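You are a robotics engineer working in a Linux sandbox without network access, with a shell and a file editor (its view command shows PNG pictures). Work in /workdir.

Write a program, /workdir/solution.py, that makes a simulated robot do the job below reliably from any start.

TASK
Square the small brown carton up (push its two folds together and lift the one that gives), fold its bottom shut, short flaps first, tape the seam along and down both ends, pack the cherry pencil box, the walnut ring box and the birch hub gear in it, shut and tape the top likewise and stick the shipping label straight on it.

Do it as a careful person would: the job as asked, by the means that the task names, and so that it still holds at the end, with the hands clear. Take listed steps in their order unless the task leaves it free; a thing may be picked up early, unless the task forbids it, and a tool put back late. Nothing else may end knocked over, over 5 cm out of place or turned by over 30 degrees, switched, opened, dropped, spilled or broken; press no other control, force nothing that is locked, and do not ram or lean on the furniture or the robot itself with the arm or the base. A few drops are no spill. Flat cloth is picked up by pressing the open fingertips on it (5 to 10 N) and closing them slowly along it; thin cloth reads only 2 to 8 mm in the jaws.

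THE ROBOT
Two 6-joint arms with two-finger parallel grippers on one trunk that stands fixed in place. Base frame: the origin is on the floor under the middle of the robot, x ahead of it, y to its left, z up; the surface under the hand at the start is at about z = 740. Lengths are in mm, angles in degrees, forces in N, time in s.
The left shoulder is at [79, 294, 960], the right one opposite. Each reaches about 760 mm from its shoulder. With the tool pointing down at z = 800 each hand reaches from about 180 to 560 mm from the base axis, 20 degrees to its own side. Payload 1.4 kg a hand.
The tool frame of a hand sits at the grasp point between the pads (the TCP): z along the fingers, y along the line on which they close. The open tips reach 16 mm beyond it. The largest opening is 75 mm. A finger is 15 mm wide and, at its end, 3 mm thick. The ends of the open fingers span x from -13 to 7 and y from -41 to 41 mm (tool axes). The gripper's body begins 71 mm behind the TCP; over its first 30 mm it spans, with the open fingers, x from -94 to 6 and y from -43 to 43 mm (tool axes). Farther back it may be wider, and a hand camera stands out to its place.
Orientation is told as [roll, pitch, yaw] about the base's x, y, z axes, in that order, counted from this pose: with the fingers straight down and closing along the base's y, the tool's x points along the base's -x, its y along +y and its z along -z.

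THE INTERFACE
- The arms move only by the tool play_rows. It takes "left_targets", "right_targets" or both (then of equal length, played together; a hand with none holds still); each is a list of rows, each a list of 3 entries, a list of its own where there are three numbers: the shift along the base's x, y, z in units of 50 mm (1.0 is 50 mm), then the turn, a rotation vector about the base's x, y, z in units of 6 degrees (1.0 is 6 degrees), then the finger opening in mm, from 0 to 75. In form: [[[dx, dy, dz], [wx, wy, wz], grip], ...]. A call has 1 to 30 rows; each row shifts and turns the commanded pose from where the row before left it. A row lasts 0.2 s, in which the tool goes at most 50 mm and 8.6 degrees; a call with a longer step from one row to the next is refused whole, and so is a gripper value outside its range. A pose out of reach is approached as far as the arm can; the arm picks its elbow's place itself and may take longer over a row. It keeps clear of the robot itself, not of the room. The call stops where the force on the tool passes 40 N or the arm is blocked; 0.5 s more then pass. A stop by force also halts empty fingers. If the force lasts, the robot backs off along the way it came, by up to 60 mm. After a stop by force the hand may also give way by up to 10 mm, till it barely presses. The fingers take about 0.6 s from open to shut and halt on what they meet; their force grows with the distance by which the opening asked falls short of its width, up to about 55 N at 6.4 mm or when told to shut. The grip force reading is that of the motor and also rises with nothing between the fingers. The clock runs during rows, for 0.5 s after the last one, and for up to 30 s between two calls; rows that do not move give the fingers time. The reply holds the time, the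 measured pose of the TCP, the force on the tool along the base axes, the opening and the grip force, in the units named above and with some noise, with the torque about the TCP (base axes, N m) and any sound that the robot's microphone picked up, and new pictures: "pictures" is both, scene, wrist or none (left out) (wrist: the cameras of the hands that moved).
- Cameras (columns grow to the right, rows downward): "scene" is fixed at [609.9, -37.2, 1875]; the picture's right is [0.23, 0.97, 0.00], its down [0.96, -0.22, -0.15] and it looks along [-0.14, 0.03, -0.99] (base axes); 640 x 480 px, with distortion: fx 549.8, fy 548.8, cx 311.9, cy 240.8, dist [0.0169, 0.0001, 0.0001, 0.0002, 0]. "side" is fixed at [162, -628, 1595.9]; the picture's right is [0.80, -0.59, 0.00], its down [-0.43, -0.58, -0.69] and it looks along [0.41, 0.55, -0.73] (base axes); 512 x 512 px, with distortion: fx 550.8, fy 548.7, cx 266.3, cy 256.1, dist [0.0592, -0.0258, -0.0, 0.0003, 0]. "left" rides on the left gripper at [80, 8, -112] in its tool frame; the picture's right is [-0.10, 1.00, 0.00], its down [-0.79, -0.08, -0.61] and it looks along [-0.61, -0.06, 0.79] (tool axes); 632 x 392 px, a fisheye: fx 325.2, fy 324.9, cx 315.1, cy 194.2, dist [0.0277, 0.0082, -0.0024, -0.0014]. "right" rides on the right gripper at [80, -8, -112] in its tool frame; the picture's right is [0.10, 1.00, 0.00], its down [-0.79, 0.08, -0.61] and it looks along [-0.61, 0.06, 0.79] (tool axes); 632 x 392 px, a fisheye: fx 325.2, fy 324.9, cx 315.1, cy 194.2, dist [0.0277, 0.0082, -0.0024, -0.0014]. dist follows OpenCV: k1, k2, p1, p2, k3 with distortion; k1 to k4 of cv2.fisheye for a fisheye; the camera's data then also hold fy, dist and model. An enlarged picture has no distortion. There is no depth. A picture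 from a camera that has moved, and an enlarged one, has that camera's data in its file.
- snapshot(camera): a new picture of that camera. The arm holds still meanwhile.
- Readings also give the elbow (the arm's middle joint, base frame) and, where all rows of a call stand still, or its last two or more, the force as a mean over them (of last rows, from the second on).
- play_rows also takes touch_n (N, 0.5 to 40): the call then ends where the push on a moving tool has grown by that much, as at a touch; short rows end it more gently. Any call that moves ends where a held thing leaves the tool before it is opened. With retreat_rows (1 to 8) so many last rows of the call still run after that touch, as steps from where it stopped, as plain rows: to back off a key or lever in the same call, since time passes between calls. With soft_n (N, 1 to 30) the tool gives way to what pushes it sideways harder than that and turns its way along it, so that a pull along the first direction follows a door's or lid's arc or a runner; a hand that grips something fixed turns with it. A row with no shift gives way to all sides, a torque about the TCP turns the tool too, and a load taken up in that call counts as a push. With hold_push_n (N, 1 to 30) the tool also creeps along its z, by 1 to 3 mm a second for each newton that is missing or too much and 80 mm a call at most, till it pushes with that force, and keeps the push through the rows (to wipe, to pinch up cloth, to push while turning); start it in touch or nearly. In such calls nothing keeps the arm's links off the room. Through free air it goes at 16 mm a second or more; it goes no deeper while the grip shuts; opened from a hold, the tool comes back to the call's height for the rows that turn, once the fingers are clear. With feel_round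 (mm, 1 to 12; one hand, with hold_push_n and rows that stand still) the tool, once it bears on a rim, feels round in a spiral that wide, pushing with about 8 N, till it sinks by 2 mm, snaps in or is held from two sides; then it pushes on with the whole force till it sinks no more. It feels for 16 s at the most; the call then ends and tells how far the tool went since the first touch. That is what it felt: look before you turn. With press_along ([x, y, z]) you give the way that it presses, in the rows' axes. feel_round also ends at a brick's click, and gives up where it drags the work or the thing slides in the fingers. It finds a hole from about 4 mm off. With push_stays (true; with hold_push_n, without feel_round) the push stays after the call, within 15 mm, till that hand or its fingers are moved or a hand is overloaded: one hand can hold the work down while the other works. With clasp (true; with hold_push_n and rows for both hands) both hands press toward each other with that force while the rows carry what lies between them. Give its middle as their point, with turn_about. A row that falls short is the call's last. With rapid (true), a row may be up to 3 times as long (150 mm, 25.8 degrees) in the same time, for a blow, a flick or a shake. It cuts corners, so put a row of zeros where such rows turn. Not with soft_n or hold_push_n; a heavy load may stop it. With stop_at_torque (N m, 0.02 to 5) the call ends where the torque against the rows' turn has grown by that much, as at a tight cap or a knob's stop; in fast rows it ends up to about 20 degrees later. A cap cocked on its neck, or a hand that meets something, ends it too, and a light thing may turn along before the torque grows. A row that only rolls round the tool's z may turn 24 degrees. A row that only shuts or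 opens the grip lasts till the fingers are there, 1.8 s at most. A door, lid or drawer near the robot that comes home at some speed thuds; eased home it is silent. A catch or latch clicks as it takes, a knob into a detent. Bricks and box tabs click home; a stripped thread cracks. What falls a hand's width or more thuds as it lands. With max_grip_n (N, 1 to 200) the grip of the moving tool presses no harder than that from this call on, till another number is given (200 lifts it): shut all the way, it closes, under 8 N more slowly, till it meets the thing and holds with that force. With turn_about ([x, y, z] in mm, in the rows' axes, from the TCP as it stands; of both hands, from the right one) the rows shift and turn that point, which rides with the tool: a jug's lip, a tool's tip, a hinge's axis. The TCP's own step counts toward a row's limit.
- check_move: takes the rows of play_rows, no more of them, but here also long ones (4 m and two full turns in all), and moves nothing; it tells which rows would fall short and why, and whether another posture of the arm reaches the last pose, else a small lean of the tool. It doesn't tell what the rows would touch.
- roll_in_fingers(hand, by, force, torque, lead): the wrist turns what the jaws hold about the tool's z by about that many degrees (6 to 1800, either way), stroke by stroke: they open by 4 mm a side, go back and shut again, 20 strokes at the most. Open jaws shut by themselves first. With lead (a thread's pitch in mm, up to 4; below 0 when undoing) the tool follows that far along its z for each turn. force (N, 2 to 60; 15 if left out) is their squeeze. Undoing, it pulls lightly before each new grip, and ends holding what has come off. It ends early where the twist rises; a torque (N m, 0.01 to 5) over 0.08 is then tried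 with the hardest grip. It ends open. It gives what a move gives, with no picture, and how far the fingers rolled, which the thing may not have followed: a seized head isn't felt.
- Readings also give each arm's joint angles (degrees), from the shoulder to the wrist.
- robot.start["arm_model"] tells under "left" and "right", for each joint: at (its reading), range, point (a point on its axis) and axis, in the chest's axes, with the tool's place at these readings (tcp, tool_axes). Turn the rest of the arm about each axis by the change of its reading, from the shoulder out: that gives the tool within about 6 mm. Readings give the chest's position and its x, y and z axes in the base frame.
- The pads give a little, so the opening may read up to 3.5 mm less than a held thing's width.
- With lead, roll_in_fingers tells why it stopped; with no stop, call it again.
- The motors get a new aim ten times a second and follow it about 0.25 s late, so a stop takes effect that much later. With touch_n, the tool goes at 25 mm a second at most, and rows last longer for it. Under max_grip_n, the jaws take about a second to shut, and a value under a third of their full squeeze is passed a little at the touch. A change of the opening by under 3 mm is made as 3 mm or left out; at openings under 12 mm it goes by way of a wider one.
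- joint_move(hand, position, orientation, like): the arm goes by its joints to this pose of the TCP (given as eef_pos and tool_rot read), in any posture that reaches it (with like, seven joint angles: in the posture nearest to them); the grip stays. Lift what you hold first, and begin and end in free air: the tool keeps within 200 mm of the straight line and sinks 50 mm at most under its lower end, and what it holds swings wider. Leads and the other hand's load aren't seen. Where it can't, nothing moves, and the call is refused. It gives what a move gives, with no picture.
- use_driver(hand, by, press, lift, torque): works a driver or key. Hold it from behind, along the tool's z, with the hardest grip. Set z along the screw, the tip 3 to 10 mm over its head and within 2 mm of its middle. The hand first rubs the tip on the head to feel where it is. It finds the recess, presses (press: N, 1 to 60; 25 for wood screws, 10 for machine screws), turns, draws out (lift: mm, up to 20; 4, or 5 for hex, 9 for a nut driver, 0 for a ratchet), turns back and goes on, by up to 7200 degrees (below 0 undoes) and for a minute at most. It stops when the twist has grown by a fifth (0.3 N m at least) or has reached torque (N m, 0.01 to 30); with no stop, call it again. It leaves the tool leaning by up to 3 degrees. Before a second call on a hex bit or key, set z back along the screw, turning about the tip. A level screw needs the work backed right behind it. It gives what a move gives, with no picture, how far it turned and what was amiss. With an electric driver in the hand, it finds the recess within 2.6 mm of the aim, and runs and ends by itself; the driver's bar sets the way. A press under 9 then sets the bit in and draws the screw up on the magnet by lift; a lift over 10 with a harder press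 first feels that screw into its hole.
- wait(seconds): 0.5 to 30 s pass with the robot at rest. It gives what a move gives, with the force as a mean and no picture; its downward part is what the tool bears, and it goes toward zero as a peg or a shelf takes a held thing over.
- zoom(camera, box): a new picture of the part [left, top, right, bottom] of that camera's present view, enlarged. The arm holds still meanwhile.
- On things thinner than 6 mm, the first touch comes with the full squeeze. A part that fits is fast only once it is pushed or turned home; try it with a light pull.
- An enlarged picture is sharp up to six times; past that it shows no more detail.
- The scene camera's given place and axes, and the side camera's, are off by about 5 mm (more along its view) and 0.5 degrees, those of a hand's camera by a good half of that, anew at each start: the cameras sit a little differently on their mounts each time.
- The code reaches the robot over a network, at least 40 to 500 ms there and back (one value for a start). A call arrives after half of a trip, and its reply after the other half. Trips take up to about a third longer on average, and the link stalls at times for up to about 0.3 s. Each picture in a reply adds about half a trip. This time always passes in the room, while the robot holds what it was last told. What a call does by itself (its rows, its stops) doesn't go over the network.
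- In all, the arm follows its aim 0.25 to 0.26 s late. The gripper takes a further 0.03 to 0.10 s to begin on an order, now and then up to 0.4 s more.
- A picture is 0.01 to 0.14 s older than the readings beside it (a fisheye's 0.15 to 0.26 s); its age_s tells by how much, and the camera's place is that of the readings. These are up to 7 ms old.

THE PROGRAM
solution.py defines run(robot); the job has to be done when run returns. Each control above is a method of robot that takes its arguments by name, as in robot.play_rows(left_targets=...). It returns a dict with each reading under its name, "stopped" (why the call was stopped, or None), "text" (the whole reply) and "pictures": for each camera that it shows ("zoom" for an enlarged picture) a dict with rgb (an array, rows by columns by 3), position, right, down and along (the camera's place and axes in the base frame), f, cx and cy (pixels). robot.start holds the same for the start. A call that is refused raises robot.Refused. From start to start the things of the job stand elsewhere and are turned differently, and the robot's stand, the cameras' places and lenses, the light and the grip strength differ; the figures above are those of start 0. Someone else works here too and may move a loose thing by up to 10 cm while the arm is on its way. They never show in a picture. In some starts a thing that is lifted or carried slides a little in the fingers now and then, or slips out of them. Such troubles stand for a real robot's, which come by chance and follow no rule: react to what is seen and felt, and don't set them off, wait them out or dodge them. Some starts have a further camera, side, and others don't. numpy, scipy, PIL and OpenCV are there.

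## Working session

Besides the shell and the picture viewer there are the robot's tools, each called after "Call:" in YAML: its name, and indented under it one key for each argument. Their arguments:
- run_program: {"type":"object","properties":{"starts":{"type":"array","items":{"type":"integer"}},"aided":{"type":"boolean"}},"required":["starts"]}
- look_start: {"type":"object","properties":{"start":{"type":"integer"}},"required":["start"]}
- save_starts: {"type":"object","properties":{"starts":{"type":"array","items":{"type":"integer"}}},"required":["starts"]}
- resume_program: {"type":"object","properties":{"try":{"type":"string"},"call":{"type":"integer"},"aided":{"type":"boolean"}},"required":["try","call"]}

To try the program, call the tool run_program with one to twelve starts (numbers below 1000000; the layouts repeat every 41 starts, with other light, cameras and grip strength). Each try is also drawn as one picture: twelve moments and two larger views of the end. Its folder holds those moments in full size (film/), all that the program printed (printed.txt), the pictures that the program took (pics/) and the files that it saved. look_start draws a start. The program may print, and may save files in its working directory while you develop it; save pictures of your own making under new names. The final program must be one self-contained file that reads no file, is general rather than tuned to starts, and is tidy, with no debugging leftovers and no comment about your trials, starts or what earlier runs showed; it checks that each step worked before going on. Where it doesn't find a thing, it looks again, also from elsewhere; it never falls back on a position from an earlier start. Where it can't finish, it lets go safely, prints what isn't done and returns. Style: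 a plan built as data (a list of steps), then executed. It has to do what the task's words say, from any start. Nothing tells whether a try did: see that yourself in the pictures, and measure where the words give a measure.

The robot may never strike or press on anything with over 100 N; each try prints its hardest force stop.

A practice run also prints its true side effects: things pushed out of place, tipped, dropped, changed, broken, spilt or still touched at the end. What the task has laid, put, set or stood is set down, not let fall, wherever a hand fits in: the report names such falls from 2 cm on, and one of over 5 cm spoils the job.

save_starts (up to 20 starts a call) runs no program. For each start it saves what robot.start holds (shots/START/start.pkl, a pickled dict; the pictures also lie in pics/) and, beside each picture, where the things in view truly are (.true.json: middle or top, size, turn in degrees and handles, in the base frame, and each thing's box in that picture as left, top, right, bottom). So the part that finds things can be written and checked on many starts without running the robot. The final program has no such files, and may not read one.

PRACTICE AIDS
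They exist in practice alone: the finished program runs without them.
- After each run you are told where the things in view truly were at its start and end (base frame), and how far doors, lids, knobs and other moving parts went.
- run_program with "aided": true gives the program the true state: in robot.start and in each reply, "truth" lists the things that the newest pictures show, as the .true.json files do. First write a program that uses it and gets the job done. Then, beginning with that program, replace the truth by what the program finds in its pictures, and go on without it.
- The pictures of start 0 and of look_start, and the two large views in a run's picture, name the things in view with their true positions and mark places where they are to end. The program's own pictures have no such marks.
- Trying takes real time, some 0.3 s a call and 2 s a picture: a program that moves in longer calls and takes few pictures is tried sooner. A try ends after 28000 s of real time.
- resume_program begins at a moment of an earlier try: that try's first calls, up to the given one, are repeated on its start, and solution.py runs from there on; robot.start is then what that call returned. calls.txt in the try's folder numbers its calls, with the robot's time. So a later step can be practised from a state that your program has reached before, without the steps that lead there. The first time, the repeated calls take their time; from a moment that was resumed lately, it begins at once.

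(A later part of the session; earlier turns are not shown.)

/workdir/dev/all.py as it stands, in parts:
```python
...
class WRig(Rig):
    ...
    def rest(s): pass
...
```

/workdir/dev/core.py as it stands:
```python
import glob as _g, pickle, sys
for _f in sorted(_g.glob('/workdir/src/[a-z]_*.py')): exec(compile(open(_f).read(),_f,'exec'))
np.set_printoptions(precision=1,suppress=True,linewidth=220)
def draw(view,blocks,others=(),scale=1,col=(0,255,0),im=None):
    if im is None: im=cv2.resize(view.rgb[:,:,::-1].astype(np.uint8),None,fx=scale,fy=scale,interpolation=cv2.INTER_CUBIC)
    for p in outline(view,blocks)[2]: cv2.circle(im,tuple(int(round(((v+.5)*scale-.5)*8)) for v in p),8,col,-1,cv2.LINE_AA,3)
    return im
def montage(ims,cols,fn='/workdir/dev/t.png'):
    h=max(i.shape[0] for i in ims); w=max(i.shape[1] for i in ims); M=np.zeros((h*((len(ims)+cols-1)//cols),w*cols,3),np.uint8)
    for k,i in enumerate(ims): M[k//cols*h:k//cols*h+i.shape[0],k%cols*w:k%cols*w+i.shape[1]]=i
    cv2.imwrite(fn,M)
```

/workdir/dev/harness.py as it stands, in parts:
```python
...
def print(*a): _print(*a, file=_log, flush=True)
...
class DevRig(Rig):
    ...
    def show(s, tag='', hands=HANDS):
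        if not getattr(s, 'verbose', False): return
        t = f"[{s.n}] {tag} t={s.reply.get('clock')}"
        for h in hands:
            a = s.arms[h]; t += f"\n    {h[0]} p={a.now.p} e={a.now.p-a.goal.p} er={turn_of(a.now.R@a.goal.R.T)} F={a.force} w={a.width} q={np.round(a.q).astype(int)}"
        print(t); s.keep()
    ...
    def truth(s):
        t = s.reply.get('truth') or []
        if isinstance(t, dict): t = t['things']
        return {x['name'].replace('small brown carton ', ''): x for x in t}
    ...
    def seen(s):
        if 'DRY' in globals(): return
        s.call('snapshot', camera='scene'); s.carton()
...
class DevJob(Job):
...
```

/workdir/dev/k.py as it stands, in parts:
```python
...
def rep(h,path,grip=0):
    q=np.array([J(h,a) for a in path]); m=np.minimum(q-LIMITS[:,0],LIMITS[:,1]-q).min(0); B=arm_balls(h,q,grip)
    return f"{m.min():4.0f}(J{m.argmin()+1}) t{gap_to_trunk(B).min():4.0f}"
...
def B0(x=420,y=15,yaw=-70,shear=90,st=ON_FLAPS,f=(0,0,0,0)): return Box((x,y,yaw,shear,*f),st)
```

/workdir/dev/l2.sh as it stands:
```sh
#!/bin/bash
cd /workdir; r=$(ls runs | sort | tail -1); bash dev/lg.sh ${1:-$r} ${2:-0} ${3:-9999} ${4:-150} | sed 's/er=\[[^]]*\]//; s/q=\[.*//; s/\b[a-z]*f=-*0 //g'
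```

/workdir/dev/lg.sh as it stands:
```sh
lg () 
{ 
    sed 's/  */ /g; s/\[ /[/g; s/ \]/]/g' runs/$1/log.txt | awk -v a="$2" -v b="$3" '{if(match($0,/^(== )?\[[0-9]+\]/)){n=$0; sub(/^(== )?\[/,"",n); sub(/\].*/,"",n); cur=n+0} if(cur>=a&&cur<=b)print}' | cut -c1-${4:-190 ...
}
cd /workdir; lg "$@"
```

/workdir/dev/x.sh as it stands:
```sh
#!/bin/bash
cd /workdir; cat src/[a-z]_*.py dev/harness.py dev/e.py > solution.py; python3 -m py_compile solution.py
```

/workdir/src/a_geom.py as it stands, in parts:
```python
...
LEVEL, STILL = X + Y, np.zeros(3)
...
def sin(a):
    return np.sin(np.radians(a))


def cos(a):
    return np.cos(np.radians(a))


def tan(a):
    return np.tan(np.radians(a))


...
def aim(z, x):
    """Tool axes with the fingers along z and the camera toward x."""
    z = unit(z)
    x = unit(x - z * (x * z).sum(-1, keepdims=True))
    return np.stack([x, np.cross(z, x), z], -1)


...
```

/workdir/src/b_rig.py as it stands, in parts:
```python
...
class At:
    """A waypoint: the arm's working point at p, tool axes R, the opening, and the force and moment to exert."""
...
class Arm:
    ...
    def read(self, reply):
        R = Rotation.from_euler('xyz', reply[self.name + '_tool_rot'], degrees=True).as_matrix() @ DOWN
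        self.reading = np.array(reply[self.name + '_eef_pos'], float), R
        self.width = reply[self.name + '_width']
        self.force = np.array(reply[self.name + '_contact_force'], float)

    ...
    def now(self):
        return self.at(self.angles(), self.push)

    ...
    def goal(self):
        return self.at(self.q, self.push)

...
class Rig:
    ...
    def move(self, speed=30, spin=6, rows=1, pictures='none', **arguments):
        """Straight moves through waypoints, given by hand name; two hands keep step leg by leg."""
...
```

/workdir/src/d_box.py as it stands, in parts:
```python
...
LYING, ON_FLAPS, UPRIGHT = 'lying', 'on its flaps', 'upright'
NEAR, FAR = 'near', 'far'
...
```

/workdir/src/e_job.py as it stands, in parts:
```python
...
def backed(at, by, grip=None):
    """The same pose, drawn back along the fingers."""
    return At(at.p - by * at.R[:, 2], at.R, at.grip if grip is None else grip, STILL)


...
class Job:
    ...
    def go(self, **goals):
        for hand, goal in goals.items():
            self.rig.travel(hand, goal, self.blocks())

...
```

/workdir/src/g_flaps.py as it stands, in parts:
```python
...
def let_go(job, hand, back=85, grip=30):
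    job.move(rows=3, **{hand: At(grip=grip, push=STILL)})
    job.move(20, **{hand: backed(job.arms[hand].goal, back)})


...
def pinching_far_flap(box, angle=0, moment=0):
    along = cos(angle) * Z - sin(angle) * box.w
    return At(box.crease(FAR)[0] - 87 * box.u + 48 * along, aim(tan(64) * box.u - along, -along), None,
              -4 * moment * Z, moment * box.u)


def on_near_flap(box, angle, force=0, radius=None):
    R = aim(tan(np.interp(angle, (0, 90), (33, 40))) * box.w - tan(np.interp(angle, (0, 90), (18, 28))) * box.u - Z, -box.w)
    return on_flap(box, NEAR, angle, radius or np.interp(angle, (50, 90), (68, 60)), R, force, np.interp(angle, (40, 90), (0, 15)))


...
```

Call:
resume_program:
  try: "082_start9"
  call: 120
  aided: true

```text
start 9: the program ran to its end; ended at 249 s after 24 calls; force stops 0; side effects: none; picture: runs/086_start9/film.png
truly, at the start (base frame, mm): small brown carton middle [366.0, -151.0, 742.0], turned -107.0 degrees; cherry pencil box middle [346.0, 322.0, 757.0], turned -127.0 degrees; small brown carton inside top [323.0, -139.0, 818.0], turned -107.0 degrees; walnut ring box middle [285.0, 51.0, 760.0], turned 59.0 degrees; birch hub gear middle [540.0, -79.0, 754.0], turned 153.0 degrees; shipping label middle [538.0, -456.0, 815.0], turned -122.0 degrees; small brown carton back wall middle [323.0, -295.0, 751.0], turned to 178.0 degrees (shut 90.0, open 0.0); small brown carton left wall middle [376.0, -118.0, 748.0], turned to 2.0 degrees (shut 90.0, open 0.0); small brown carton back bottom flap middle [238.0, -270.0, 751.0], turned to 0.0 degrees (shut 90.0, open 0.0); small brown carton front bottom flap middle [281.0, -126.0, 742.0], turned to 0.0 degrees (shut 90.0, open 0.0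); small brown carton right wall middle [313.0, -329.0, 744.0], turned to 2.0 degrees (shut 90.0, open 0.0); small brown carton left bottom flap middle [295.0, -93.0, 748.0], turned to 0.0 degrees (shut 90.0, open 0.0); small brown carton back top flap middle [408.0, -320.0, 751.0], turned to 0.0 degrees (shut 90.0, open 0.0); small brown carton front top flap middle [451.0, -177.0, 742.0], turned to 0.0 degrees (shut 90.0, open 0.0); small brown carton right bottom flap middle [232.0, -304.0, 744.0], turned to -0.0 degrees (shut 90.0, open 0.0); small brown carton left top flap middle [457.0, -142.0, 748.0], turned to 0.0 degrees (shut 90.0, open 0.0)
truly, at the end (base frame, mm): small brown carton middle [446.0, -9.0, 742.0], turned -92.0 degrees; cherry pencil box middle [346.0, 322.0, 757.0], turned -127.0 degrees; small brown carton inside top [401.0, -8.0, 818.0], turned -92.0 degrees; walnut ring box middle [464.0, 301.0, 760.0], turned -179.0 degrees; birch hub gear middle [486.0, 402.0, 754.0], turned 151.0 degrees; shipping label middle [538.0, -456.0, 815.0], turned -122.0 degrees; small brown carton left wall middle [447.0, 36.0, 781.0], turned to 28.4 degrees (shut 90.0, open 0.0); small brown carton left bottom flap middle [362.0, 38.0, 781.0], turned to 0.0 degrees (shut 90.0, open 0.0); small brown carton left top flap middle [532.0, 34.0, 781.0], turned to 0.0 degrees (shut 90.0, open 0.0); small brown carton right wall middle [441.0, -186.0, 778.0], turned to 28.4 degrees (shut 90.0, open 0.0); small brown carton back wall middle [442.0, -141.0, 817.0], turned to 151.6 degrees (shut 90.0, open 0.0); small brown carton right top flap middle [526.0, -188.0, 778.0], turned to -0.0 degrees (shut 90.0, open 0.0); small brown carton front bottom flap middle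 [357.0, -7.0, 742.0], turned to 0.1 degrees (shut 90.0, open 0.0); small brown carton right bottom flap middle [356.0, -183.0, 778.0], turned to -0.0 degrees (shut 90.0, open 0.0); small brown carton front top flap middle [534.0, -11.0, 742.0], turned to 0.1 degrees (shut 90.0, open 0.0); small brown carton back top flap middle [531.0, -143.0, 817.0], turned to 0.0 degrees (shut 90.0, open 0.0)
truly, parts that move: small brown carton back wall turns from 90 (shut) to 0 (open) degrees: 178 at the start, 96.4 to 178 on the way, 151.6 at the end; small brown carton left wall turns from 90 (shut) to 0 (open) degrees: 2 at the start, 2 to 83.6 on the way, 28.4 at the end; small brown carton back bottom flap turns from 90 (shut) to 0 (open) degrees: 0 at the start, 0 to 0 on the way, 0 at the end; small brown carton front bottom flap turns from 90 (shut) to 0 (open) degrees: 0 at the start, 0 to 0.1 on the way, 0.1 at the end; small brown carton right wall turns from 90 (shut) to 0 (open) degrees: 2 at the start, 2 to 83.6 on the way, 28.4 at the end; small brown carton left bottom flap turns from 90 (shut) to 0 (open) degrees: 0 at the start, 0 to 0 on the way, 0 at the end; small brown carton back top flap turns from 90 (shut) to 0 (open) degrees: 0 at the start, 0 to 0 on the way, 0 at the end; small brown carton front top flap turns from 90 (shut) to 0 (open) degrees: 0 at the start, 0 to 0.1 on the way, 0.1 at the end
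```

```bash
cd /workdir && bash dev/l2.sh
```

```text
== [120] 4 open the flat carton t=217.1
[126] fit True [442.7 -97.1 -91.2 2 0 0 0 0] d=[-0.1 -0.2 0 0] cnt=[[240, 192], [85, 75], [102, 93]] |s|=1.3 err [-2.7 0.8 -0.5] -0.2
 C [447.0, -23.0, 742.0] yaw -91.0 tilt 0 bw=178 lw=2 rw=2
[131] fit True [442.5 -96.6 -91.3 2 0 0 0 0] d=[-0.2 0.5 -0 0] cnt=[[240, 189], [89, 89], [82, 70]] |s|=2.5 err [-2.9 1.3 -0.5] -0.3
 C [447.0, -23.0, 742.0] yaw -91.0 tilt 0 bw=178 lw=2 rw=2
touch left 2.104535986380256
touch right 2.008613173431513
[135] pushed t=233.9
 l p=[446.7 100.5 738.5] e=[-0.2 0.2 -0.1]  F=[-0.2 2.9 15.1] w=0.0 
 r p=[438.7 -270.5 741.7] e=[0.2 2.1 -3.3]  F=[-0.2 -14.3 -2.3] w=0.0 
[136] up t=240.4
 l p=[446.3 100.4 738.1] e=[-0.7 0.2 -0.5]  F=[-3.1 5.7 19.7] w=0.0 
 r p=[443.1 -143 879.9] e=[1.6 -1.4 7.4]  F=[6.3 -1.8 1.5] w=0.0 
 C [447.0, -10.0, 743.0] yaw -91.0 tilt 1 bw=96 lw=84 rw=84
[144] fit True [441.2 -74.2 -91.8 29 0.5 0.5 0 -0] d=[-1.7 5.8 -0.5 3] cnt=[[231, 204], [93, 81], [83, 65]] |s|=1.3 err [-2.8 0.4 -0.5] 0.2
 C [446.0, -9.0, 742.0] yaw -92.0 tilt 0 bw=152 lw=28 rw=28
== [144] END t=None
```

```bash
cd /workdir && bash dev/l2.sh 082_start22 252 300 170 | grep -v "^ l p=" | sed 's/cnt=.*|s|/|s|/; s/w=0.0//; s/tilt 0//'
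```

```text
== [252] 10 fold the bottom shut, short flaps first, and take the tape gun t=442.4
[258] fit True [428.8 -55.8 -42.2 85.1 23 24.4 -1 -10.1] d=[-3.2 -0.8 -3.2 2.6] |s|=1.8 err [-4.1 -1 0.5] -0.2
 C [377.0, -107.0, 866.0] yaw -42.0 tilt 90 bbf=-10 fbf=-1 lbf=23 rbf=22 btf=1 ltf=-1 rtf=1 bw=95 lw=85 rw=85
[260] 92 t=459.9
 r p=[475.4 -88.8 910.1] e=[-4.9 -6 -7.6]  F=[-6.7 -0.9 0.4]  
 C [381.0, -107.0, 866.0] yaw -42.0 tilt 90 bbf=-10 fbf=-2 lbf=98 rbf=102 btf=2 ltf=-1 rtf=1 bw=92 lw=88 rw=88
[262] 156 t=463.0
 r p=[473.2 -84.3 911.7] e=[-7.2 -1.5 -5.9]  F=[6.1 1.8 3.9]  
 C [378.0, -103.0, 866.0] yaw -43.0 tilt 90 bbf=-10 fbf=-2 lbf=167 rbf=101 ltf=-1 rtf=1 bw=93 lw=87 rw=87
[269] fit True [428.4 -49.4 -43 86.9 88.1 90.1 -1.3 -10.3] d=[-0.4 6.4 -0.8 1.7] |s|=1.4 err [-4.7 -0.5 0.5] 0.0
 C [378.0, -102.0, 866.0] yaw -43.0 tilt 90 bbf=-10 fbf=-2 lbf=100 rbf=100 btf=2 rtf=1 bw=93 lw=87 rw=87
[271] pinch t=477.4
[275] far t=486.5
 r p=[481.5 -124.6 1021.5] e=[0.4 -0.2 0.2]  F=[3.2 1.2 1.8]  
 C [384.0, -103.0, 866.0] yaw -42.0 tilt 90 bbf=63 fbf=-1 lbf=90 rbf=89 btf=1 ltf=-1 bw=92 lw=88 rw=88
[280] fit True [433.9 -48.9 -42.2 87.4 88.7 88.5 -2 65.3] d=[5.5 0.5 0.8 0.5] |s|=1.6 err [-4 -0.2 -0.5] -0.2
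 C [384.0, -103.0, 867.0] yaw -42.0 tilt 90 bbf=63 fbf=-1 lbf=90 rbf=89 btf=1 ltf=-1 bw=92 lw=88 rw=88
[282] near 23.25 t=496.5
 r p=[396.8 -91 977.4] e=[2.5 -3.4 -4.5]  F=[-6.6 -5.8 -0.5]  
 C [401.0, -95.0, 866.0] yaw -37.0 tilt 90 bbf=64 fbf=14 lbf=90 rbf=89 btf=1 ltf=-1 bw=92 lw=88 rw=88
[284] near 46.5 t=498.4
 r p=[400.8 -85.5 953.3] e=[-12.1 -15.6 -13.2]  F=[-8.5 -8 2.7]  
 C [405.0, -91.0, 866.0] yaw -36.0 tilt 90 bbf=57 fbf=22 lbf=90 rbf=89 btf=2 ltf=-1 bw=93 lw=87 rw=87
[286] near 93.0 t=501.1
 r p=[412.6 -88.9 917.9] e=[-19 -20.3 -3.1]  F=[-3.6 -6.5 11.8]  
 C [417.0, -78.0, 868.0] yaw -33.0 tilt 90 bbf=47 fbf=15 lbf=90 rbf=89 btf=5 ftf=-4 ltf=-1 bw=93 lw=87 rw=87
Could not fold the bottom shut, short flaps first, and take the tape gun: the near flap does not give.
```

```bash
cd /workdir && bash dev/l2.sh 082_start18 180 240 170 | grep -v "^ l p=" | sed 's/cnt=.*|s|/|s|/; s/w=0.0//; s/tilt 0//'
```

```text
[181] 156 t=354.5
 r p=[475.2 -85.4 910.7] e=[-6.6 -2.3 -6.9]  F=[-4.4 -0.2 0.3]  
 C [380.0, -106.0, 866.0] yaw -41.0 tilt 90 bbf=-13 fbf=-1 lbf=167 rbf=101 ltf=-1 rtf=1 bw=93 lw=87 rw=87
[188] fit True [427.4 -50.2 -41.6 89.1 88.9 91 -0.4 -13.9] d=[-2.2 7.2 -0.7 4.1] |s|=2.2 err [-5.2 -1.7 0.5] -0.6
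 C [381.0, -105.0, 866.0] yaw -41.0 tilt 90 bbf=-13 fbf=-1 lbf=99 rbf=99 btf=2 rtf=1 bw=93 lw=87 rw=87
[190] pinch t=369.9
[194] far t=379.2
 r p=[482 -123.4 1023.7] e=[0 1.6 2.3]  F=[4.4 2.1 2.1]  
 C [382.0, -109.0, 867.0] yaw -40.0 tilt 90 bbf=63 fbf=-1 lbf=91 rbf=89 btf=1 ltf=-1 bw=92 lw=88 rw=88
[199] fit True [430.7 -55 -40.5 88.1 89.8 89 -1.1 64.3] d=[3.4 -4.9 1 -1.1] |s|=1.6 err [-2.9 -2.5 -0.5] -0.5
 C [382.0, -109.0, 867.0] yaw -40.0 tilt 90 bbf=63 fbf=-1 lbf=91 rbf=89 btf=1 ltf=-1 bw=92 lw=88 rw=88
[201] near 23.25 t=389.8
 r p=[395 -99 978.2] e=[2.1 -3.6 -3.7]  F=[-7.6 -6.2 0.6]  
 C [391.0, -109.0, 867.0] yaw -37.0 tilt 90 bbf=64 fbf=18 lbf=91 rbf=89 btf=1 ltf=-1 bw=92 lw=88 rw=88
[203] near 46.5 t=391.8
 r p=[410.5 -81.2 961.7] e=[-0.5 -4 -4.8]  F=[-6.9 -5.4 3]  
 C [392.0, -110.0, 866.0] yaw -38.0 tilt 90 bbf=57 fbf=44 lbf=91 rbf=89 btf=1 ltf=-1 bw=92 lw=88 rw=88
[205] near 93.0 t=394.7
 r p=[424.7 -70.9 923] e=[-5 4.5 1.9]  F=[-1.1 1 8]  
 C [392.0, -110.0, 866.0] yaw -38.0 tilt 90 bbf=46 fbf=90 lbf=91 rbf=90 ltf=-1 rtf=1 bw=92 lw=88 rw=88
[214] fit True [435.1 -54.2 -38.2 88.7 89.6 89.6 89.3 29.8] d=[4.4 0.8 2.4 0.6] |s|=1.4 err [-3.5 -1.3 0.5] -0.2
 C [390.0, -112.0, 866.0] yaw -38.0 tilt 90 bbf=31 fbf=90 lbf=91 rbf=90 btf=-1 ftf=2 rtf=1 bw=92 lw=88 rw=88
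[217] far 53.08120439291023 t=414.0
 r p=[423 -75 922.4] e=[-12.3 0.3 -1.4]  F=[-3.6 0.2 15.7]  
 C [389.0, -114.0, 866.0] yaw -38.0 tilt 90 bbf=61 fbf=90 lbf=91 rbf=90 btf=-3 ftf=4 rtf=1 bw=92 lw=88 rw=88
[219] far 88.0 t=416.5
 r p=[423 -75.2 922.4] e=[-12.3 0.1 -1.5]  F=[-2.9 0.5 15.6]  
 C [389.0, -114.0, 866.0] yaw -38.0 tilt 90 bbf=90 fbf=90 lbf=91 rbf=90 btf=-3 ftf=4 ltf=-1 bw=92 lw=88 rw=88
[225] fit True [435.7 -58 -38.1 88.1 89.6 89.5 90.5 91.2] d=[0.5 -3.8 0.1 -0.5] |s|=1.6 err [-2.4 -2.7 0.5] -0.1
 C [389.0, -114.0, 866.0] yaw -38.0 tilt 90 bbf=90 fbf=90 lbf=91 rbf=90 btf=-3 ftf=4 ltf=-1 bw=92 lw=88 rw=88
[225] held t=None
 r p=[428.4 -116.9 965.6] e=[-0.4 -0.3 -0.2]  F=[-0.4 0.5 -2.7]  
[230] tape gun True [480.9 -438.7 41.4] d=[-0.6 -2.3 -0.5] |s|=0.3 true [487.0, -437.0, 769.0] 42.0
[236] tape gun True [481.2 -437 41.5] d=[0.3 1.8 0.1] |s|=0.7 true [487.0, -437.0, 769.0] 42.0
[239] grip t=451.1
 r p=[458.1 -481.7 748.8] e=[0.5 -0.5 -0.2]  F=[1.7 -3.2 0.3] w=21.8 
== [240] 11 tape the bottom's seam along and down both ends t=453.5
 beyond -0.9982465374978013 [1.4 0.2 -1.5]
 [252] >> ['heard: rip, rip']
```

```bash
cd /workdir && cat > dev/e.py <<'EOF'
def both(box, near, force, far=63, down=7, radius=68):
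    at, hold = on_near_flap(box, near, force, radius), pinching_far_flap(box, far)
    return {RIGHT: at, LEFT: At(hold.p, hold.R, None, -down * Z - at.push[:3] * LEVEL, (0.35 - down * 0.043) * box.u - np.cross(at.p - hold.p, at.push[:3]) * Z / 1000)}
def exp(robot):
    j = DevJob(robot, ('082_start22', 280)); j.rig.verbose = True; box = j.box
    j.move(15, **both(box, -14, 0)); a = 0
    j.move(8, **both(box, 0, 1))
    for f in (3, 5, 6, 7, 8, 9, 10, 11, 12, 12, 12, 12):
        j.move(8, rows=3, **both(box, a + 2, f)); j.rig.rest()
        A = np.c_[box.u, box.w, Z]
        print(f, 'r e', (j.right.now.p - j.right.goal.p) @ A, 'F', j.right.force @ A, 'l e', (j.left.now.p - j.left.goal.p) @ A, 'F', j.left.force @ A); j.rig.seen()
        a = j.rig.truth()['front bottom flap']['now']
        if a > 50: break
EOF
bash dev/x.sh
```

```text
(no output)
```

Call:
resume_program:
  try: "082_start22"
  call: 280
  aided: true

```text
start 22: the program ran to its end; ended at 533 s after 38 calls; force stops 0; side effects: order carton back bottom is still touched; picture: runs/087_start22/film.png
truly, at the start (base frame, mm): small brown carton middle [445.0, 52.0, 742.0], turned -90.0 degrees; cherry pencil box middle [417.0, 385.0, 757.0], turned -13.0 degrees; small brown carton inside top [400.0, 52.0, 818.0], turned -90.0 degrees; walnut ring box middle [461.0, 268.0, 760.0], turned 17.0 degrees; birch hub gear middle [591.0, 228.0, 754.0], turned -50.0 degrees; shipping label middle [590.0, -333.0, 815.0], turned -90.0 degrees; small brown carton back bottom flap middle [356.0, -98.0, 751.0], turned to 0.0 degrees (shut 90.0, open 0.0); small brown carton right bottom flap middle [360.0, -133.0, 744.0], turned to -0.0 degrees (shut 90.0, open 0.0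); small brown carton front bottom flap middle [356.0, 52.0, 742.0], turned to 0.0 degrees (shut 90.0, open 0.0); small brown carton back wall middle [445.0, -98.0, 751.0], turned to 178.0 degrees (shut 90.0, open 0.0); small brown carton left bottom flap middle [360.0, 87.0, 748.0], turned to 0.0 degrees (shut 90.0, open 0.0); small brown carton right wall middle [445.0, -133.0, 744.0], turned to 2.0 degrees (shut 90.0, open 0.0); small brown carton left wall middle [445.0, 87.0, 748.0], turned to 2.0 degrees (shut 90.0, open 0.0); small brown carton back top flap middle [534.0, -98.0, 751.0], turned to 0.0 degrees (shut 90.0, open 0.0); small brown carton right top flap middle [530.0, -133.0, 744.0], turned to -0.0 degrees (shut 90.0, open 0.0); small brown carton front top flap middle [534.0, 52.0, 742.0], turned to 0.0 degrees (shut 90.0, open 0.0)
truly, at the end (base frame, mm): small brown carton middle [342.0, -145.0, 866.0], turned -52.0 degrees; cherry pencil box middle [417.0, 385.0, 757.0], turned -13.0 degrees; small brown carton inside top [402.0, -98.0, 911.0], turned -52.0 degrees; walnut ring box middle [403.0, 277.0, 760.0], turned 0.0 degrees; birch hub gear middle [591.0, 228.0, 754.0], turned -50.0 degrees; shipping label middle [590.0, -333.0, 815.0], turned -90.0 degrees; small brown carton left bottom flap middle [357.0, -42.0, 913.0], turned to 90.0 degrees (shut 90.0, open 0.0); small brown carton left wall middle [335.0, -11.0, 866.0], turned to 88.1 degrees (shut 90.0, open 0.0); small brown carton back bottom flap middle [439.0, -75.0, 935.0], turned to 61.9 degrees (shut 90.0, open 0.0); small brown carton front bottom flap middle [343.0, -144.0, 955.0], turned to 2.0 degrees (shut 90.0, open 0.0); small brown carton right bottom flap middle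 [450.0, -157.0, 914.0], turned to 88.8 degrees (shut 90.0, open 0.0); small brown carton back wall middle [466.0, -54.0, 866.0], turned to 91.9 degrees (shut 90.0, open 0.0); small brown carton left top flap middle [334.0, -10.0, 781.0], turned to -1.2 degrees (shut 90.0, open 0.0); small brown carton right wall middle [473.0, -187.0, 866.0], turned to 88.1 degrees (shut 90.0, open 0.0); small brown carton back top flap middle [467.0, -52.0, 778.0], turned to -3.4 degrees (shut 90.0, open 0.0); small brown carton front top flap middle [345.0, -142.0, 778.0], turned to 5.8 degrees (shut 90.0, open 0.0)
truly, parts that move: small brown carton back bottom flap turns from 90 (shut) to 0 (open) degrees: 0 at the start, -21.4 to 64.3 on the way, 61.9 at the end; small brown carton right bottom flap turns from 90 (shut) to 0 (open) degrees: -0 at the start, -5.6 to 101.5 on the way, 88.8 at the end; small brown carton front bottom flap turns from 90 (shut) to 0 (open) degrees: 0 at the start, -1.5 to 9.4 on the way, 2 at the end; small brown carton back wall turns from 90 (shut) to 0 (open) degrees: 178 at the start, 45 to 178 on the way, 91.9 at the end; small brown carton left bottom flap turns from 90 (shut) to 0 (open) degrees: 0 at the start, -6 to 166.7 on the way, 90 at the end; small brown carton right wall turns from 90 (shut) to 0 (open) degrees: 2 at the start, 2 to 135 on the way, 88.1 at the end; small brown carton left wall turns from 90 (shut) to 0 (open) degrees: 2 at the start, 2 to 135 on the way, 88.1 at the end; small brown carton back top flap turns from 90 (shut) to 0 (open) degrees: 0 at the start, -3.6 to 3.4 on the way, -3.4 at the end
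```

```bash
cd /workdir && bash dev/l2.sh
```

```text
3 r e [2.1 -1 0.7] F [-1.5 -8.4 -2] l e [0.6 -0.1 0.8] F [-1.1 4.1 5.9]
 C [387.0, -101.0, 867.0] yaw -41.0 tilt 90 bbf=64 fbf=1 lbf=90 rbf=89 btf=2 ltf=-1 bw=93 lw=87 rw=87
5 r e [1.3 -1.4 0.5] F [-0.3 -10 -0.3] l e [1.2 -0.1 1.8] F [-0.5 5.8 4.6]
 C [387.0, -102.0, 867.0] yaw -41.0 tilt 90 bbf=64 fbf=1 lbf=90 rbf=89 btf=2 ltf=-1 bw=93 lw=87 rw=87
6 r e [0.6 -1.7 0.6] F [0.8 -5.8 1.2] l e [1.1 -0.2 1.7] F [2 5.4 6.1]
 C [387.0, -102.0, 867.0] yaw -41.0 tilt 90 bbf=64 fbf=1 lbf=90 rbf=89 btf=2 ltf=-1 bw=93 lw=87 rw=87
7 r e [0.3 -1.8 0.4] F [0.1 -6.8 1.2] l e [1.1 -0.4 1.7] F [2 6.6 5.6]
 C [388.0, -102.0, 867.0] yaw -41.0 tilt 90 bbf=64 fbf=1 lbf=90 rbf=89 btf=2 ltf=-1 bw=93 lw=87 rw=87
8 r e [0.3 -1.7 0.1] F [0.8 -7.4 0.5] l e [1.1 -0.5 1.8] F [2 7.6 8.8]
 C [388.0, -102.0, 867.0] yaw -41.0 tilt 90 bbf=64 fbf=2 lbf=90 rbf=89 btf=2 ltf=-1 bw=93 lw=87 rw=87
9 r e [0.4 -1.9 -0.1] F [-0.2 -10 0.4] l e [1.2 -0.5 1.9] F [2.9 7.6 6.3]
 C [388.0, -102.0, 867.0] yaw -40.0 tilt 90 bbf=64 fbf=2 lbf=90 rbf=89 btf=2 ltf=-1 bw=93 lw=87 rw=87
10 r e [9 44.4 16.6] F [-0.8 -3.1 -1.5] l e [11.9 -36.5 2.8] F [0.7 2.2 6.6]
 C [352.0, -137.0, 866.0] yaw -49.0 tilt 90 bbf=63 fbf=2 lbf=90 rbf=89 btf=-4 ftf=6 ltf=-1 bw=92 lw=88 rw=88
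11 r e [11 41.9 16.9] F [-1.2 -0.6 -1.9] l e [13.5 -39.7 3.3] F [-1.6 1.6 6.3]
 C [347.0, -140.0, 866.0] yaw -50.0 tilt 90 bbf=62 fbf=2 lbf=90 rbf=89 btf=-4 ftf=6 ltf=-1 bw=92 lw=88 rw=88
12 r e [11.2 41.9 17.3] F [1.4 2 -1] l e [15.7 -44.7 3.2] F [-2.2 2.4 7.7]
 C [342.0, -145.0, 866.0] yaw -52.0 tilt 90 bbf=62 fbf=2 lbf=90 rbf=89 btf=-4 ftf=6 ltf=-1 bw=92 lw=88 rw=88
12 r e [11.2 42 17.7] F [0.9 0.9 -1.4] l e [15.8 -44.8 3] F [-2.6 3.2 8.7]
 C [342.0, -145.0, 866.0] yaw -52.0 tilt 90 bbf=62 fbf=2 lbf=90 rbf=89 btf=-4 ftf=6 ltf=-1 bw=92 lw=88 rw=88
12 r e [11.2 42.1 18] F [-0.3 0.7 -0.1] l e [15.9 -44.9 2.9] F [-2.8 2.2 9.3]
 C [342.0, -145.0, 866.0] yaw -52.0 tilt 90 bbf=62 fbf=2 lbf=90 rbf=89 btf=-3 ftf=6 ltf=-1 bw=92 lw=88 rw=88
12 r e [11.3 42.2 18.2] F [0.6 0.8 -0.1] l e [16 -44.9 2.9] F [-3 2.1 9.1]
 C [342.0, -145.0, 866.0] yaw -52.0 tilt 90 bbf=62 fbf=2 lbf=90 rbf=89 btf=-3 ftf=6 ltf=-1 bw=92 lw=88 rw=88
```

```bash
cd /workdir
cat > dev/e.py <<'EOF'
def both(box, near, force, far=63, down=7, radius=64):
    at, hold = on_near_flap(box, near, force, radius), pinching_far_flap(box, far)
    return {RIGHT: at, LEFT: At(hold.p, hold.R, None, -down * Z - at.push[:3] * LEVEL, (0.35 - down * 0.043) * box.u - np.cross(at.p - hold.p, at.push[:3]) * Z / 1000)}
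def pn(box, angle, force=0):
    hinge, crease, inward = box.crease(NEAR); along = cos(angle) * Z + sin(angle) * inward
    return At(hinge + 30 * crease + 46 * along, aim(tan(25) * crease - along, -crease), None, -force * Z)
def exp(robot):
    j = DevJob(robot, ('082_start22', 280)); j.rig.verbose = True; box = j.box
    j.go(right=backed(pn(box, 0), 65, 50)); j.move(15, right=[backed(pn(box, 0), 50), pn(box, 0)]); j.move(rows=4, right=At(grip=0)); j.rig.show('pinch')
    for a in (-15, -30, -45, -20, 0):
        j.move(8, 4, right=pn(box, a, 2)); j.rig.show(a, [RIGHT]); j.rig.seen()
    let_go(j, RIGHT); j.rig.seen(); a = j.rig.truth()['front bottom flap']['now']
    j.go(right=on_near_flap(j.box, a - 20, 0, 125))
    j.move(15, **both(box, a - 14, 0))
    j.move(8, **both(box, a, 1))
    for f in (2, 3, 4, 5, 6, 7, 8, 9, 10, 11):
        j.move(8, rows=3, **both(box, a + 2, f)); j.rig.rest()
        A = np.c_[box.u, box.w, Z]
        print(f, 'r e', (j.right.now.p - j.right.goal.p) @ A, 'F', j.right.force @ A, 'l e', (j.left.now.p - j.left.goal.p) @ A, 'F', j.left.force @ A); j.rig.seen()
        a = j.rig.truth()['front bottom flap']['now']
        if a > 50: break
EOF
bash dev/x.sh; cat dev/k.py | head -30; cat dev/all.py | head -60
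```

```text
exec(open('/workdir/dev/core.py').read())
def J(h,at): return inverse(h,at.p-at.R@TIP,at.R)
def rep(h,path,grip=0):
    q=np.array([J(h,a) for a in path]); m=np.minimum(q-LIMITS[:,0],LIMITS[:,1]-q).min(0); B=arm_balls(h,q,grip)
    return f"{m.min():4.0f}(J{m.argmin()+1}) t{gap_to_trunk(B).min():4.0f}"
def lee(h,path): return leeway(np.array([J(h,a) for a in path])).min()
def B0(x=420,y=15,yaw=-70,shear=90,st=ON_FLAPS,f=(0,0,0,0)): return Box((x,y,yaw,shear,*f),st)
# kinematic dry run of the whole plan on all layouts
exec(open('/workdir/dev/k.py').read())
import traceback,time
LAY=pickle.load(open('/workdir/dev/lay.pkl','rb')); P_=print
class FR: Refused=RuntimeError
def forearm_gap(a,b): return np.minimum(gap_between(a[...,:33,:],b[...,33:,:]),gap_between(a[...,30:,:],b))
def edge_balls(blocks): return np.vstack([np.c_[b.points(np.array(list(itertools.product((-1,-.5,0,.5,1),(0,),(-1,0,1))))),np.full(15,1.5)] for b in blocks])
class WRig(Rig):
    def __init__(s): Rig.__init__(s,FR); s.log={}; s.n=0; s.tag=''; s.eyes.touched=lambda *a:0; s.eyes.look=lambda *a,**k:None; s.rows=0
    def rest(s): pass
    def settle(s,*a,**k): pass
    show=seen=dlook=keep=lambda *a,**k: None
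    def note(s,k,v): r=s.log.setdefault(s.tag,{}); r[k]=min(r.get(k,999),int(v))
    def play(s,paths,pictures='none',**kw):
        B={}; j=s.job; free=traceback.extract_stack()[-2].name=='glide'; s.rows+=len(next(iter(paths.values())))+3
        for h in HANDS:
            a=s.arms[h]; path=paths.get(h,[a.goal]); q=np.array([a.joints(at) for at in path]); B[h]=b=arm_balls(h,q,path[-1].grip)
            if h in paths:
                m=np.minimum(q-LIMITS[:,0],LIMITS[:,1]-q).min(0)
                if m.min()<3: s.note(f'{h[0]}J{m.argmin()+1}',m.min())
                if m.min()<-3: raise Fault('reach')
                if (g:=gap_to_trunk(b).min())<12: s.note(h[0]+'trunk',g)
                if a.cargo is not None: b=np.concatenate([b,placed(a.cargo,*forward(h,q)[:2])],-2)
                fr=[f.name for f in traceback.extract_stack()]
                for t,p in [*j.places.items()]+[(None,None)]*(j.table is not None):
                    if t is not None and (t is getattr(j,'last',None) and {'pick','put'}&set(fr) or t is LABEL and 'take_label' in fr): continue
                    if (g:=min(x.gap(b).min() for x in (t.blocks(p) if t else j.walls())))<10: s.note(h[0]+':'+(t.name[:4] if t else 'wall'),g)
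                a.q,a.grip,a.push=q[-1],path[-1].grip,path[-1].push; a.give=0*a.give; a.reading=forward(h,a.q)[:2]; a.width=max(a.grip,2.6)
        if not free and s.tag!='fold_short_flaps' and (g:=forearm_gap(B[LEFT],B[RIGHT]).min())<40: s.note('fore',g)
        if j.box.shear>5:
            for t,p in j.places.items():
                if (g:=min(x.gap(edge_balls(j.box.plates())) for x in t.blocks(p)))<10: s.note('C:'+t.name[:4],g)
        return {'stopped':None,'text':''}
class WJob(Job):
    def fit_box(s,*a,**k): return True
    def fit_thing(s,v,t): s.last=t; return True
    def seek(s,name,fits,*a):
        if name!='label' or not hasattr(s,'label'): fits([])
    see=where=lambda *a: None
holds_it=lambda *a:True
_put=put
def put(job,hold,place): _put(job,hold,place); job.moves.append(f"{hold.thing.name[:4]}{hold.hand[0].upper()}{np.round(place).astype(int).tolist()}".replace(' ',''))
def dry(s,steps=None):
    global print
    FR.start=pickle.load(open(f'/workdir/shots/{s}/start.pkl','rb')); j=WJob(WRig()); j.rig.job=j; L=LAY[s]; j.table=L['table']; j.box=Box(L['box'],LYING); j.moves=[]
    j.places={t:L[t.name] for t in (PLACARD,GUN,LABEL,*ITEMS)}; print=lambda *a:None; err=''; t=time.time()
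    try:
        j.park(*HANDS); j.rig.log={}
        for st in PLAN[2:steps]:
            for a in st.actions: j.rig.tag=getattr(a,'func',a).__name__; a(j)
    except Fault as e: err=f'FAULT {j.rig.tag}: {e}'
    finally: print=P_
    return f"{s:2d} {j.opening_place.astype(int).tolist()[:2]}{j.spot.astype(int).tolist()} {' '.join(m for k,m in enumerate(j.moves) if m[:4]!='tape' or all(x[:4]!='tape' for x in j.moves[:k]))} | "+' | '.join(k+' '+' '.join(f'{a}={b}' for a,b in v.items()) for k,v in j.rig.log.items())+' '+err
if __name__=='__main__':
    import multiprocessing as mp
    with mp.get_context('fork').Pool(2) as p:
        for r in p.imap(dry,list(map(int,sys.argv[1:])) or range(40)): print(r,flush=True)
```

```bash
cd /workdir && cat > dev/o13.py <<'EOF'
exec(open('/workdir/dev/k.py').read())
def pn(box, angle, lean, al=30, cam=-1):
    hinge, crease, inward = box.crease(NEAR); along = cos(angle) * Z + sin(angle) * inward
    return At(hinge + al * crease + 46 * along, aim(tan(lean) * crease - along, cam * crease), None, STILL)
for st in (ON_FLAPS, UPRIGHT):
  for xy in ((402,-35),(437,-60)):
    b=B0(*xy,-40,88,st)
    for lean in (-20,0,25,45):
        print(st,xy,lean,' | '.join(f'{a}: '+rep(RIGHT,[pn(b,a,lean)]) for a in (-50,-25,0,20,35)), 'back', rep(RIGHT,[backed(pn(b,0,lean),65,50)]))
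EOF
python3 dev/o13.py
```

```text
on its flaps (402, -35) -20 -50:   38(J5) t  60 | -25:   27(J4) t  64 | 0:   -3(J4) t  71 | 20:  -44(J4) t  79 | 35:  -68(J4) t  80 back  -27(J4) t  74
on its flaps (402, -35) 0 -50:   34(J3) t  54 | -25:   40(J4) t  59 | 0:    7(J4) t  67 | 20:  -35(J4) t  78 | 35:  -62(J4) t  80 back  -10(J4) t  69
on its flaps (402, -35) 25 -50:   23(J3) t  49 | -25:   45(J6) t  55 | 0:   16(J4) t  65 | 20:  -16(J4) t  74 | 35:  -52(J4) t  79 back    0(J4) t  65
on its flaps (402, -35) 45 -50:   20(J3) t  50 | -25:   33(J6) t  56 | 0:   19(J4) t  64 | 20:   -9(J4) t  72 | 35:  -43(J4) t  80 back    1(J4) t  65
on its flaps (437, -60) -20 -50:   37(J5) t  63 | -25:   21(J4) t  67 | 0:  -11(J4) t  74 | 20:  -52(J4) t  79 | 35:  -77(J4) t  80 back  -42(J4) t  77
on its flaps (437, -60) 0 -50:   42(J3) t  56 | -25:   38(J4) t  61 | 0:    4(J4) t  69 | 20:  -41(J4) t  78 | 35:  -68(J4) t  80 back  -15(J4) t  72
on its flaps (437, -60) 25 -50:   26(J3) t  51 | -25:   52(J6) t  56 | 0:   18(J4) t  66 | 20:  -16(J4) t  75 | 35:  -53(J4) t  79 back    3(J4) t  66
on its flaps (437, -60) 45 -50:   21(J3) t  51 | -25:   43(J6) t  56 | 0:   26(J4) t  64 | 20:   -4(J4) t  72 | 35:  -40(J4) t  80 back    8(J4) t  65
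upright (402, -35) -20 -50:   38(J5) t  64 | -25:   43(J4) t  65 | 0:   13(J4) t  71 | 20:  -18(J4) t  78 | 35:  -53(J4) t  81 back   -4(J4) t  72
upright (402, -35) 0 -50:   24(J3) t  58 | -25:   51(J3) t  60 | 0:   24(J4) t  68 | 20:   -8(J4) t  76 | 35:  -46(J4) t  81 back    9(J4) t  67
upright (402, -35) 25 -50:   11(J3) t  38 | -25:   41(J3) t  57 | 0:   32(J4) t  65 | 20:    2(J4) t  73 | 35:  -35(J4) t  81 back   18(J4) t  64
upright (402, -35) 45 -50:   10(J3) t  35 | -25:   33(J6) t  58 | 0:   32(J6) t  66 | 20:    7(J4) t  73 | 35:  -18(J4) t  78 back   17(J4) t  65
upright (437, -60) -20 -50:   37(J5) t  66 | -25:   37(J4) t  68 | 0:    6(J4) t  74 | 20:  -35(J4) t  81 | 35:  -62(J4) t  81 back  -12(J4) t  75
upright (437, -60) 0 -50:   32(J3) t  60 | -25:   55(J4) t  62 | 0:   21(J4) t  70 | 20:  -14(J4) t  78 | 35:  -52(J4) t  81 back    6(J4) t  69
upright (437, -60) 25 -50:   15(J3) t  56 | -25:   44(J3) t  58 | 0:   34(J4) t  66 | 20:    3(J4) t  74 | 35:  -37(J4) t  81 back   20(J4) t  65
upright (437, -60) 45 -50:   11(J3) t  41 | -25:   38(J3) t  58 | 0:   42(J6) t  66 | 20:   12(J4) t  73 | 35:  -15(J4) t  78 back   25(J4) t  65
```

```bash
cd /workdir && sed -i 's/hinge + 30 \* crease + 46 \* along, aim(tan(25)/hinge + 70 * crease + 46 * along, aim(tan(30)/; s/backed(pn(box, 0), 65, 50)/backed(pn(box, 0), 55, 50)/' dev/e.py && bash dev/x.sh
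```

```text
(no output)
```

Call:
resume_program:
  try: "082_start22"
  call: 280
  aided: true

```text
start 22: the program ran to its end; ended at 548 s after 46 calls; force stops 0; side effects: order carton back bottom is still touched; order carton front bottom is still touched; picture: runs/088_start22/film.png
truly, at the start (base frame, mm): small brown carton middle [445.0, 52.0, 742.0], turned -90.0 degrees; cherry pencil box middle [417.0, 385.0, 757.0], turned -13.0 degrees; small brown carton inside top [400.0, 52.0, 818.0], turned -90.0 degrees; walnut ring box middle [461.0, 268.0, 760.0], turned 17.0 degrees; birch hub gear middle [591.0, 228.0, 754.0], turned -50.0 degrees; shipping label middle [590.0, -333.0, 815.0], turned -90.0 degrees; small brown carton back bottom flap middle [356.0, -98.0, 751.0], turned to 0.0 degrees (shut 90.0, open 0.0); small brown carton right bottom flap middle [360.0, -133.0, 744.0], turned to -0.0 degrees (shut 90.0, open 0.0); small brown carton front bottom flap middle [356.0, 52.0, 742.0], turned to 0.0 degrees (shut 90.0, open 0.0); small brown carton back wall middle [445.0, -98.0, 751.0], turned to 178.0 degrees (shut 90.0, open 0.0); small brown carton left bottom flap middle [360.0, 87.0, 748.0], turned to 0.0 degrees (shut 90.0, open 0.0); small brown carton right wall middle [445.0, -133.0, 744.0], turned to 2.0 degrees (shut 90.0, open 0.0); small brown carton left wall middle [445.0, 87.0, 748.0], turned to 2.0 degrees (shut 90.0, open 0.0); small brown carton back top flap middle [534.0, -98.0, 751.0], turned to 0.0 degrees (shut 90.0, open 0.0); small brown carton right top flap middle [530.0, -133.0, 744.0], turned to -0.0 degrees (shut 90.0, open 0.0); small brown carton front top flap middle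 [534.0, 52.0, 742.0], turned to 0.0 degrees (shut 90.0, open 0.0)
truly, at the end (base frame, mm): small brown carton middle [388.0, -105.0, 866.0], turned -41.0 degrees; cherry pencil box middle [417.0, 385.0, 757.0], turned -13.0 degrees; small brown carton inside top [438.0, -47.0, 911.0], turned -41.0 degrees; walnut ring box middle [403.0, 277.0, 760.0], turned 0.0 degrees; birch hub gear middle [591.0, 228.0, 754.0], turned -50.0 degrees; shipping label middle [590.0, -333.0, 815.0], turned -90.0 degrees; small brown carton front bottom flap middle [408.0, -82.0, 939.0], turned to 54.2 degrees (shut 90.0, open 0.0); small brown carton left bottom flap middle [384.0, 0.0, 913.0], turned to 89.9 degrees (shut 90.0, open 0.0); small brown carton left wall middle [355.0, 25.0, 866.0], turned to 88.8 degrees (shut 90.0, open 0.0); small brown carton back bottom flap middle [469.0, -17.0, 934.0], turned to 64.5 degrees (shut 90.0, open 0.0); small brown carton right bottom flap middle [496.0, -96.0, 914.0], turned to 88.6 degrees (shut 90.0, open 0.0); small brown carton back wall middle [491.0, 9.0, 866.0], turned to 91.2 degrees (shut 90.0, open 0.0); small brown carton right wall middle [524.0, -122.0, 866.0], turned to 88.8 degrees (shut 90.0, open 0.0); small brown carton left top flap middle [355.0, 26.0, 782.0], turned to -1.2 degrees (shut 90.0, open 0.0); small brown carton back top flap middle [491.0, 8.0, 778.0], turned to 1.2 degrees (shut 90.0, open 0.0); small brown carton front top flap middle [388.0, -105.0, 778.0], turned to 0.5 degrees (shut 90.0, open 0.0)
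truly, parts that move: small brown carton back bottom flap turns from 90 (shut) to 0 (open) degrees: 0 at the start, 0 to 65 on the way, 64.5 at the end; small brown carton right bottom flap turns from 90 (shut) to 0 (open) degrees: -0 at the start, -0 to 89 on the way, 88.6 at the end; small brown carton front bottom flap turns from 90 (shut) to 0 (open) degrees: 0 at the start, -41.6 to 54.2 on the way, 54.2 at the end; small brown carton back wall turns from 90 (shut) to 0 (open) degrees: 178 at the start, 91.1 to 178 on the way, 91.2 at the end; small brown carton left bottom flap turns from 90 (shut) to 0 (open) degrees: 0 at the start, 0 to 90.1 on the way, 89.9 at the end; small brown carton right wall turns from 90 (shut) to 0 (open) degrees: 2 at the start, 2 to 88.9 on the way, 88.8 at the end; small brown carton left wall turns from 90 (shut) to 0 (open) degrees: 2 at the start, 2 to 88.9 on the way, 88.8 at the end; small brown carton back top flap turns from 90 (shut) to 0 (open) degrees: 0 at the start, 0 to 2 on the way, 1.2 at the end
```

```bash
cd /workdir && bash dev/l2.sh
```

```text
[283] pinch t=499.0
 l p=[393.5 33 940.9] e=[3.2 1.2 2.1]  F=[0.5 0.4 3.8] w=2.8 
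 r p=[431.9 -149.8 962.3] e=[0 0.4 -0.7]  F=[-2.7 -1.3 0.6] w=2.5 
[284] -15 t=500.5
 r p=[421.2 -162.8 961.7] e=[-2.7 -3.7 0.2]  F=[3.7 1.8 5] w=2.5 
 C [381.0, -105.0, 866.0] yaw -43.0 tilt 89 bbf=63 fbf=-12 lbf=90 rbf=89 btf=1 ltf=-1 bw=92 lw=88 rw=88
[286] -30 t=502.4
 r p=[412.6 -171.4 957.4] e=[-3.8 -4.2 0.5]  F=[2.6 2.5 5.5] w=2.5 
 C [381.0, -106.0, 866.0] yaw -43.0 tilt 89 bbf=63 fbf=-27 lbf=90 rbf=89 btf=1 ltf=-1 bw=92 lw=88 rw=88
[288] -45 t=504.3
 r p=[407.8 -177 950.5] e=[-2.2 -2.7 1]  F=[0.2 1.8 4.5] w=2.5 
 C [383.0, -104.0, 866.0] yaw -42.0 tilt 88 bbf=63 fbf=-42 lbf=90 rbf=89 btf=1 ftf=-3 ltf=-1 bw=92 lw=88 rw=88
[290] -20 t=506.8
 r p=[421.2 -162.4 959.6] e=[-0.1 -0.5 -0.6]  F=[-1.9 -2.3 -1.2] w=2.5 
 C [385.0, -103.0, 866.0] yaw -42.0 tilt 89 bbf=63 fbf=-18 lbf=90 rbf=89 btf=1 ftf=-3 ltf=-1 bw=92 lw=88 rw=88
[292] 0 t=509.1
 r p=[433.3 -149.9 962.1] e=[1.5 0.4 -0.9]  F=[-3.3 -3.1 -0.1] w=2.5 
 C [385.0, -104.0, 867.0] yaw -42.0 tilt 90 bbf=64 lbf=90 rbf=89 btf=1 ftf=-2 ltf=-1 bw=91 lw=89 rw=89
 C [385.0, -103.0, 866.0] yaw -41.0 tilt 90 bbf=64 fbf=-9 lbf=90 rbf=89 btf=1 ftf=-1 ltf=-1 bw=91 lw=89 rw=89
2 r e [2.8 1.2 1.6] F [-2 -5.2 -2.9] l e [-0.4 0.6 0.8] F [-3 0.4 5.4]
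 C [387.0, -104.0, 867.0] yaw -41.0 tilt 90 bbf=65 fbf=-4 lbf=90 rbf=89 btf=1 ltf=-1 bw=91 lw=89 rw=89
3 r e [3 2.4 1.9] F [-2.2 -6.8 -3.8] l e [0.3 -0 0.9] F [-3.2 1.1 5.6]
 C [388.0, -104.0, 868.0] yaw -41.0 tilt 91 bbf=65 lbf=90 rbf=89 btf=2 ltf=-1 bw=91 lw=89 rw=89
4 r e [2.7 3.1 2.9] F [-2.3 -7.2 -2.7] l e [0.8 0.3 1.1] F [-3.8 1.5 5.7]
 C [389.0, -104.0, 868.0] yaw -41.0 tilt 90 bbf=65 fbf=4 lbf=90 rbf=89 btf=2 ltf=-1 bw=91 lw=89 rw=89
5 r e [5.7 18.1 12.7] F [-1.2 -4.8 0.2] l e [0.9 -1.2 1.4] F [-2.5 3.1 4.6]
 C [388.0, -105.0, 866.0] yaw -41.0 tilt 90 bbf=65 fbf=15 lbf=90 rbf=88 btf=2 ltf=-1 bw=91 lw=89 rw=89
6 r e [5.5 14.8 11.2] F [-1 -6.6 0.3] l e [0.7 -0.8 1.4] F [-2.6 2.5 6]
 C [388.0, -105.0, 866.0] yaw -41.0 tilt 90 bbf=65 fbf=22 lbf=90 rbf=88 btf=2 ltf=-1 bw=91 lw=89 rw=89
7 r e [5.4 13 10.7] F [-1.4 -7.2 1.8] l e [0.8 -0.5 1.3] F [-3.5 3 6.7]
 C [388.0, -105.0, 866.0] yaw -41.0 tilt 90 bbf=65 fbf=28 lbf=90 rbf=88 btf=2 ltf=-1 bw=91 lw=89 rw=89
8 r e [5.4 15.2 8.1] F [-1.6 -8.6 1.7] l e [0.9 -0.5 1.5] F [-2.4 3.4 6.1]
 C [388.0, -105.0, 866.0] yaw -41.0 tilt 90 bbf=65 fbf=36 lbf=90 rbf=89 btf=2 ltf=-1 bw=91 lw=89 rw=89
9 r e [5.1 15.7 6] F [-1.2 -7.3 1.2] l e [1 -0.3 1.5] F [-1.7 2.9 5.6]
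 C [388.0, -105.0, 866.0] yaw -41.0 tilt 90 bbf=64 fbf=44 lbf=90 rbf=89 btf=2 ltf=-1 bw=91 lw=89 rw=89
10 r e [5.5 15.1 2.7] F [-3.2 -5.7 3.3] l e [1.3 -1.2 1.5] F [-2.5 4.5 6.1]
 C [388.0, -105.0, 866.0] yaw -41.0 tilt 90 bbf=64 fbf=54 lbf=90 rbf=89 btf=1 ltf=-1 bw=91 lw=89 rw=89
```

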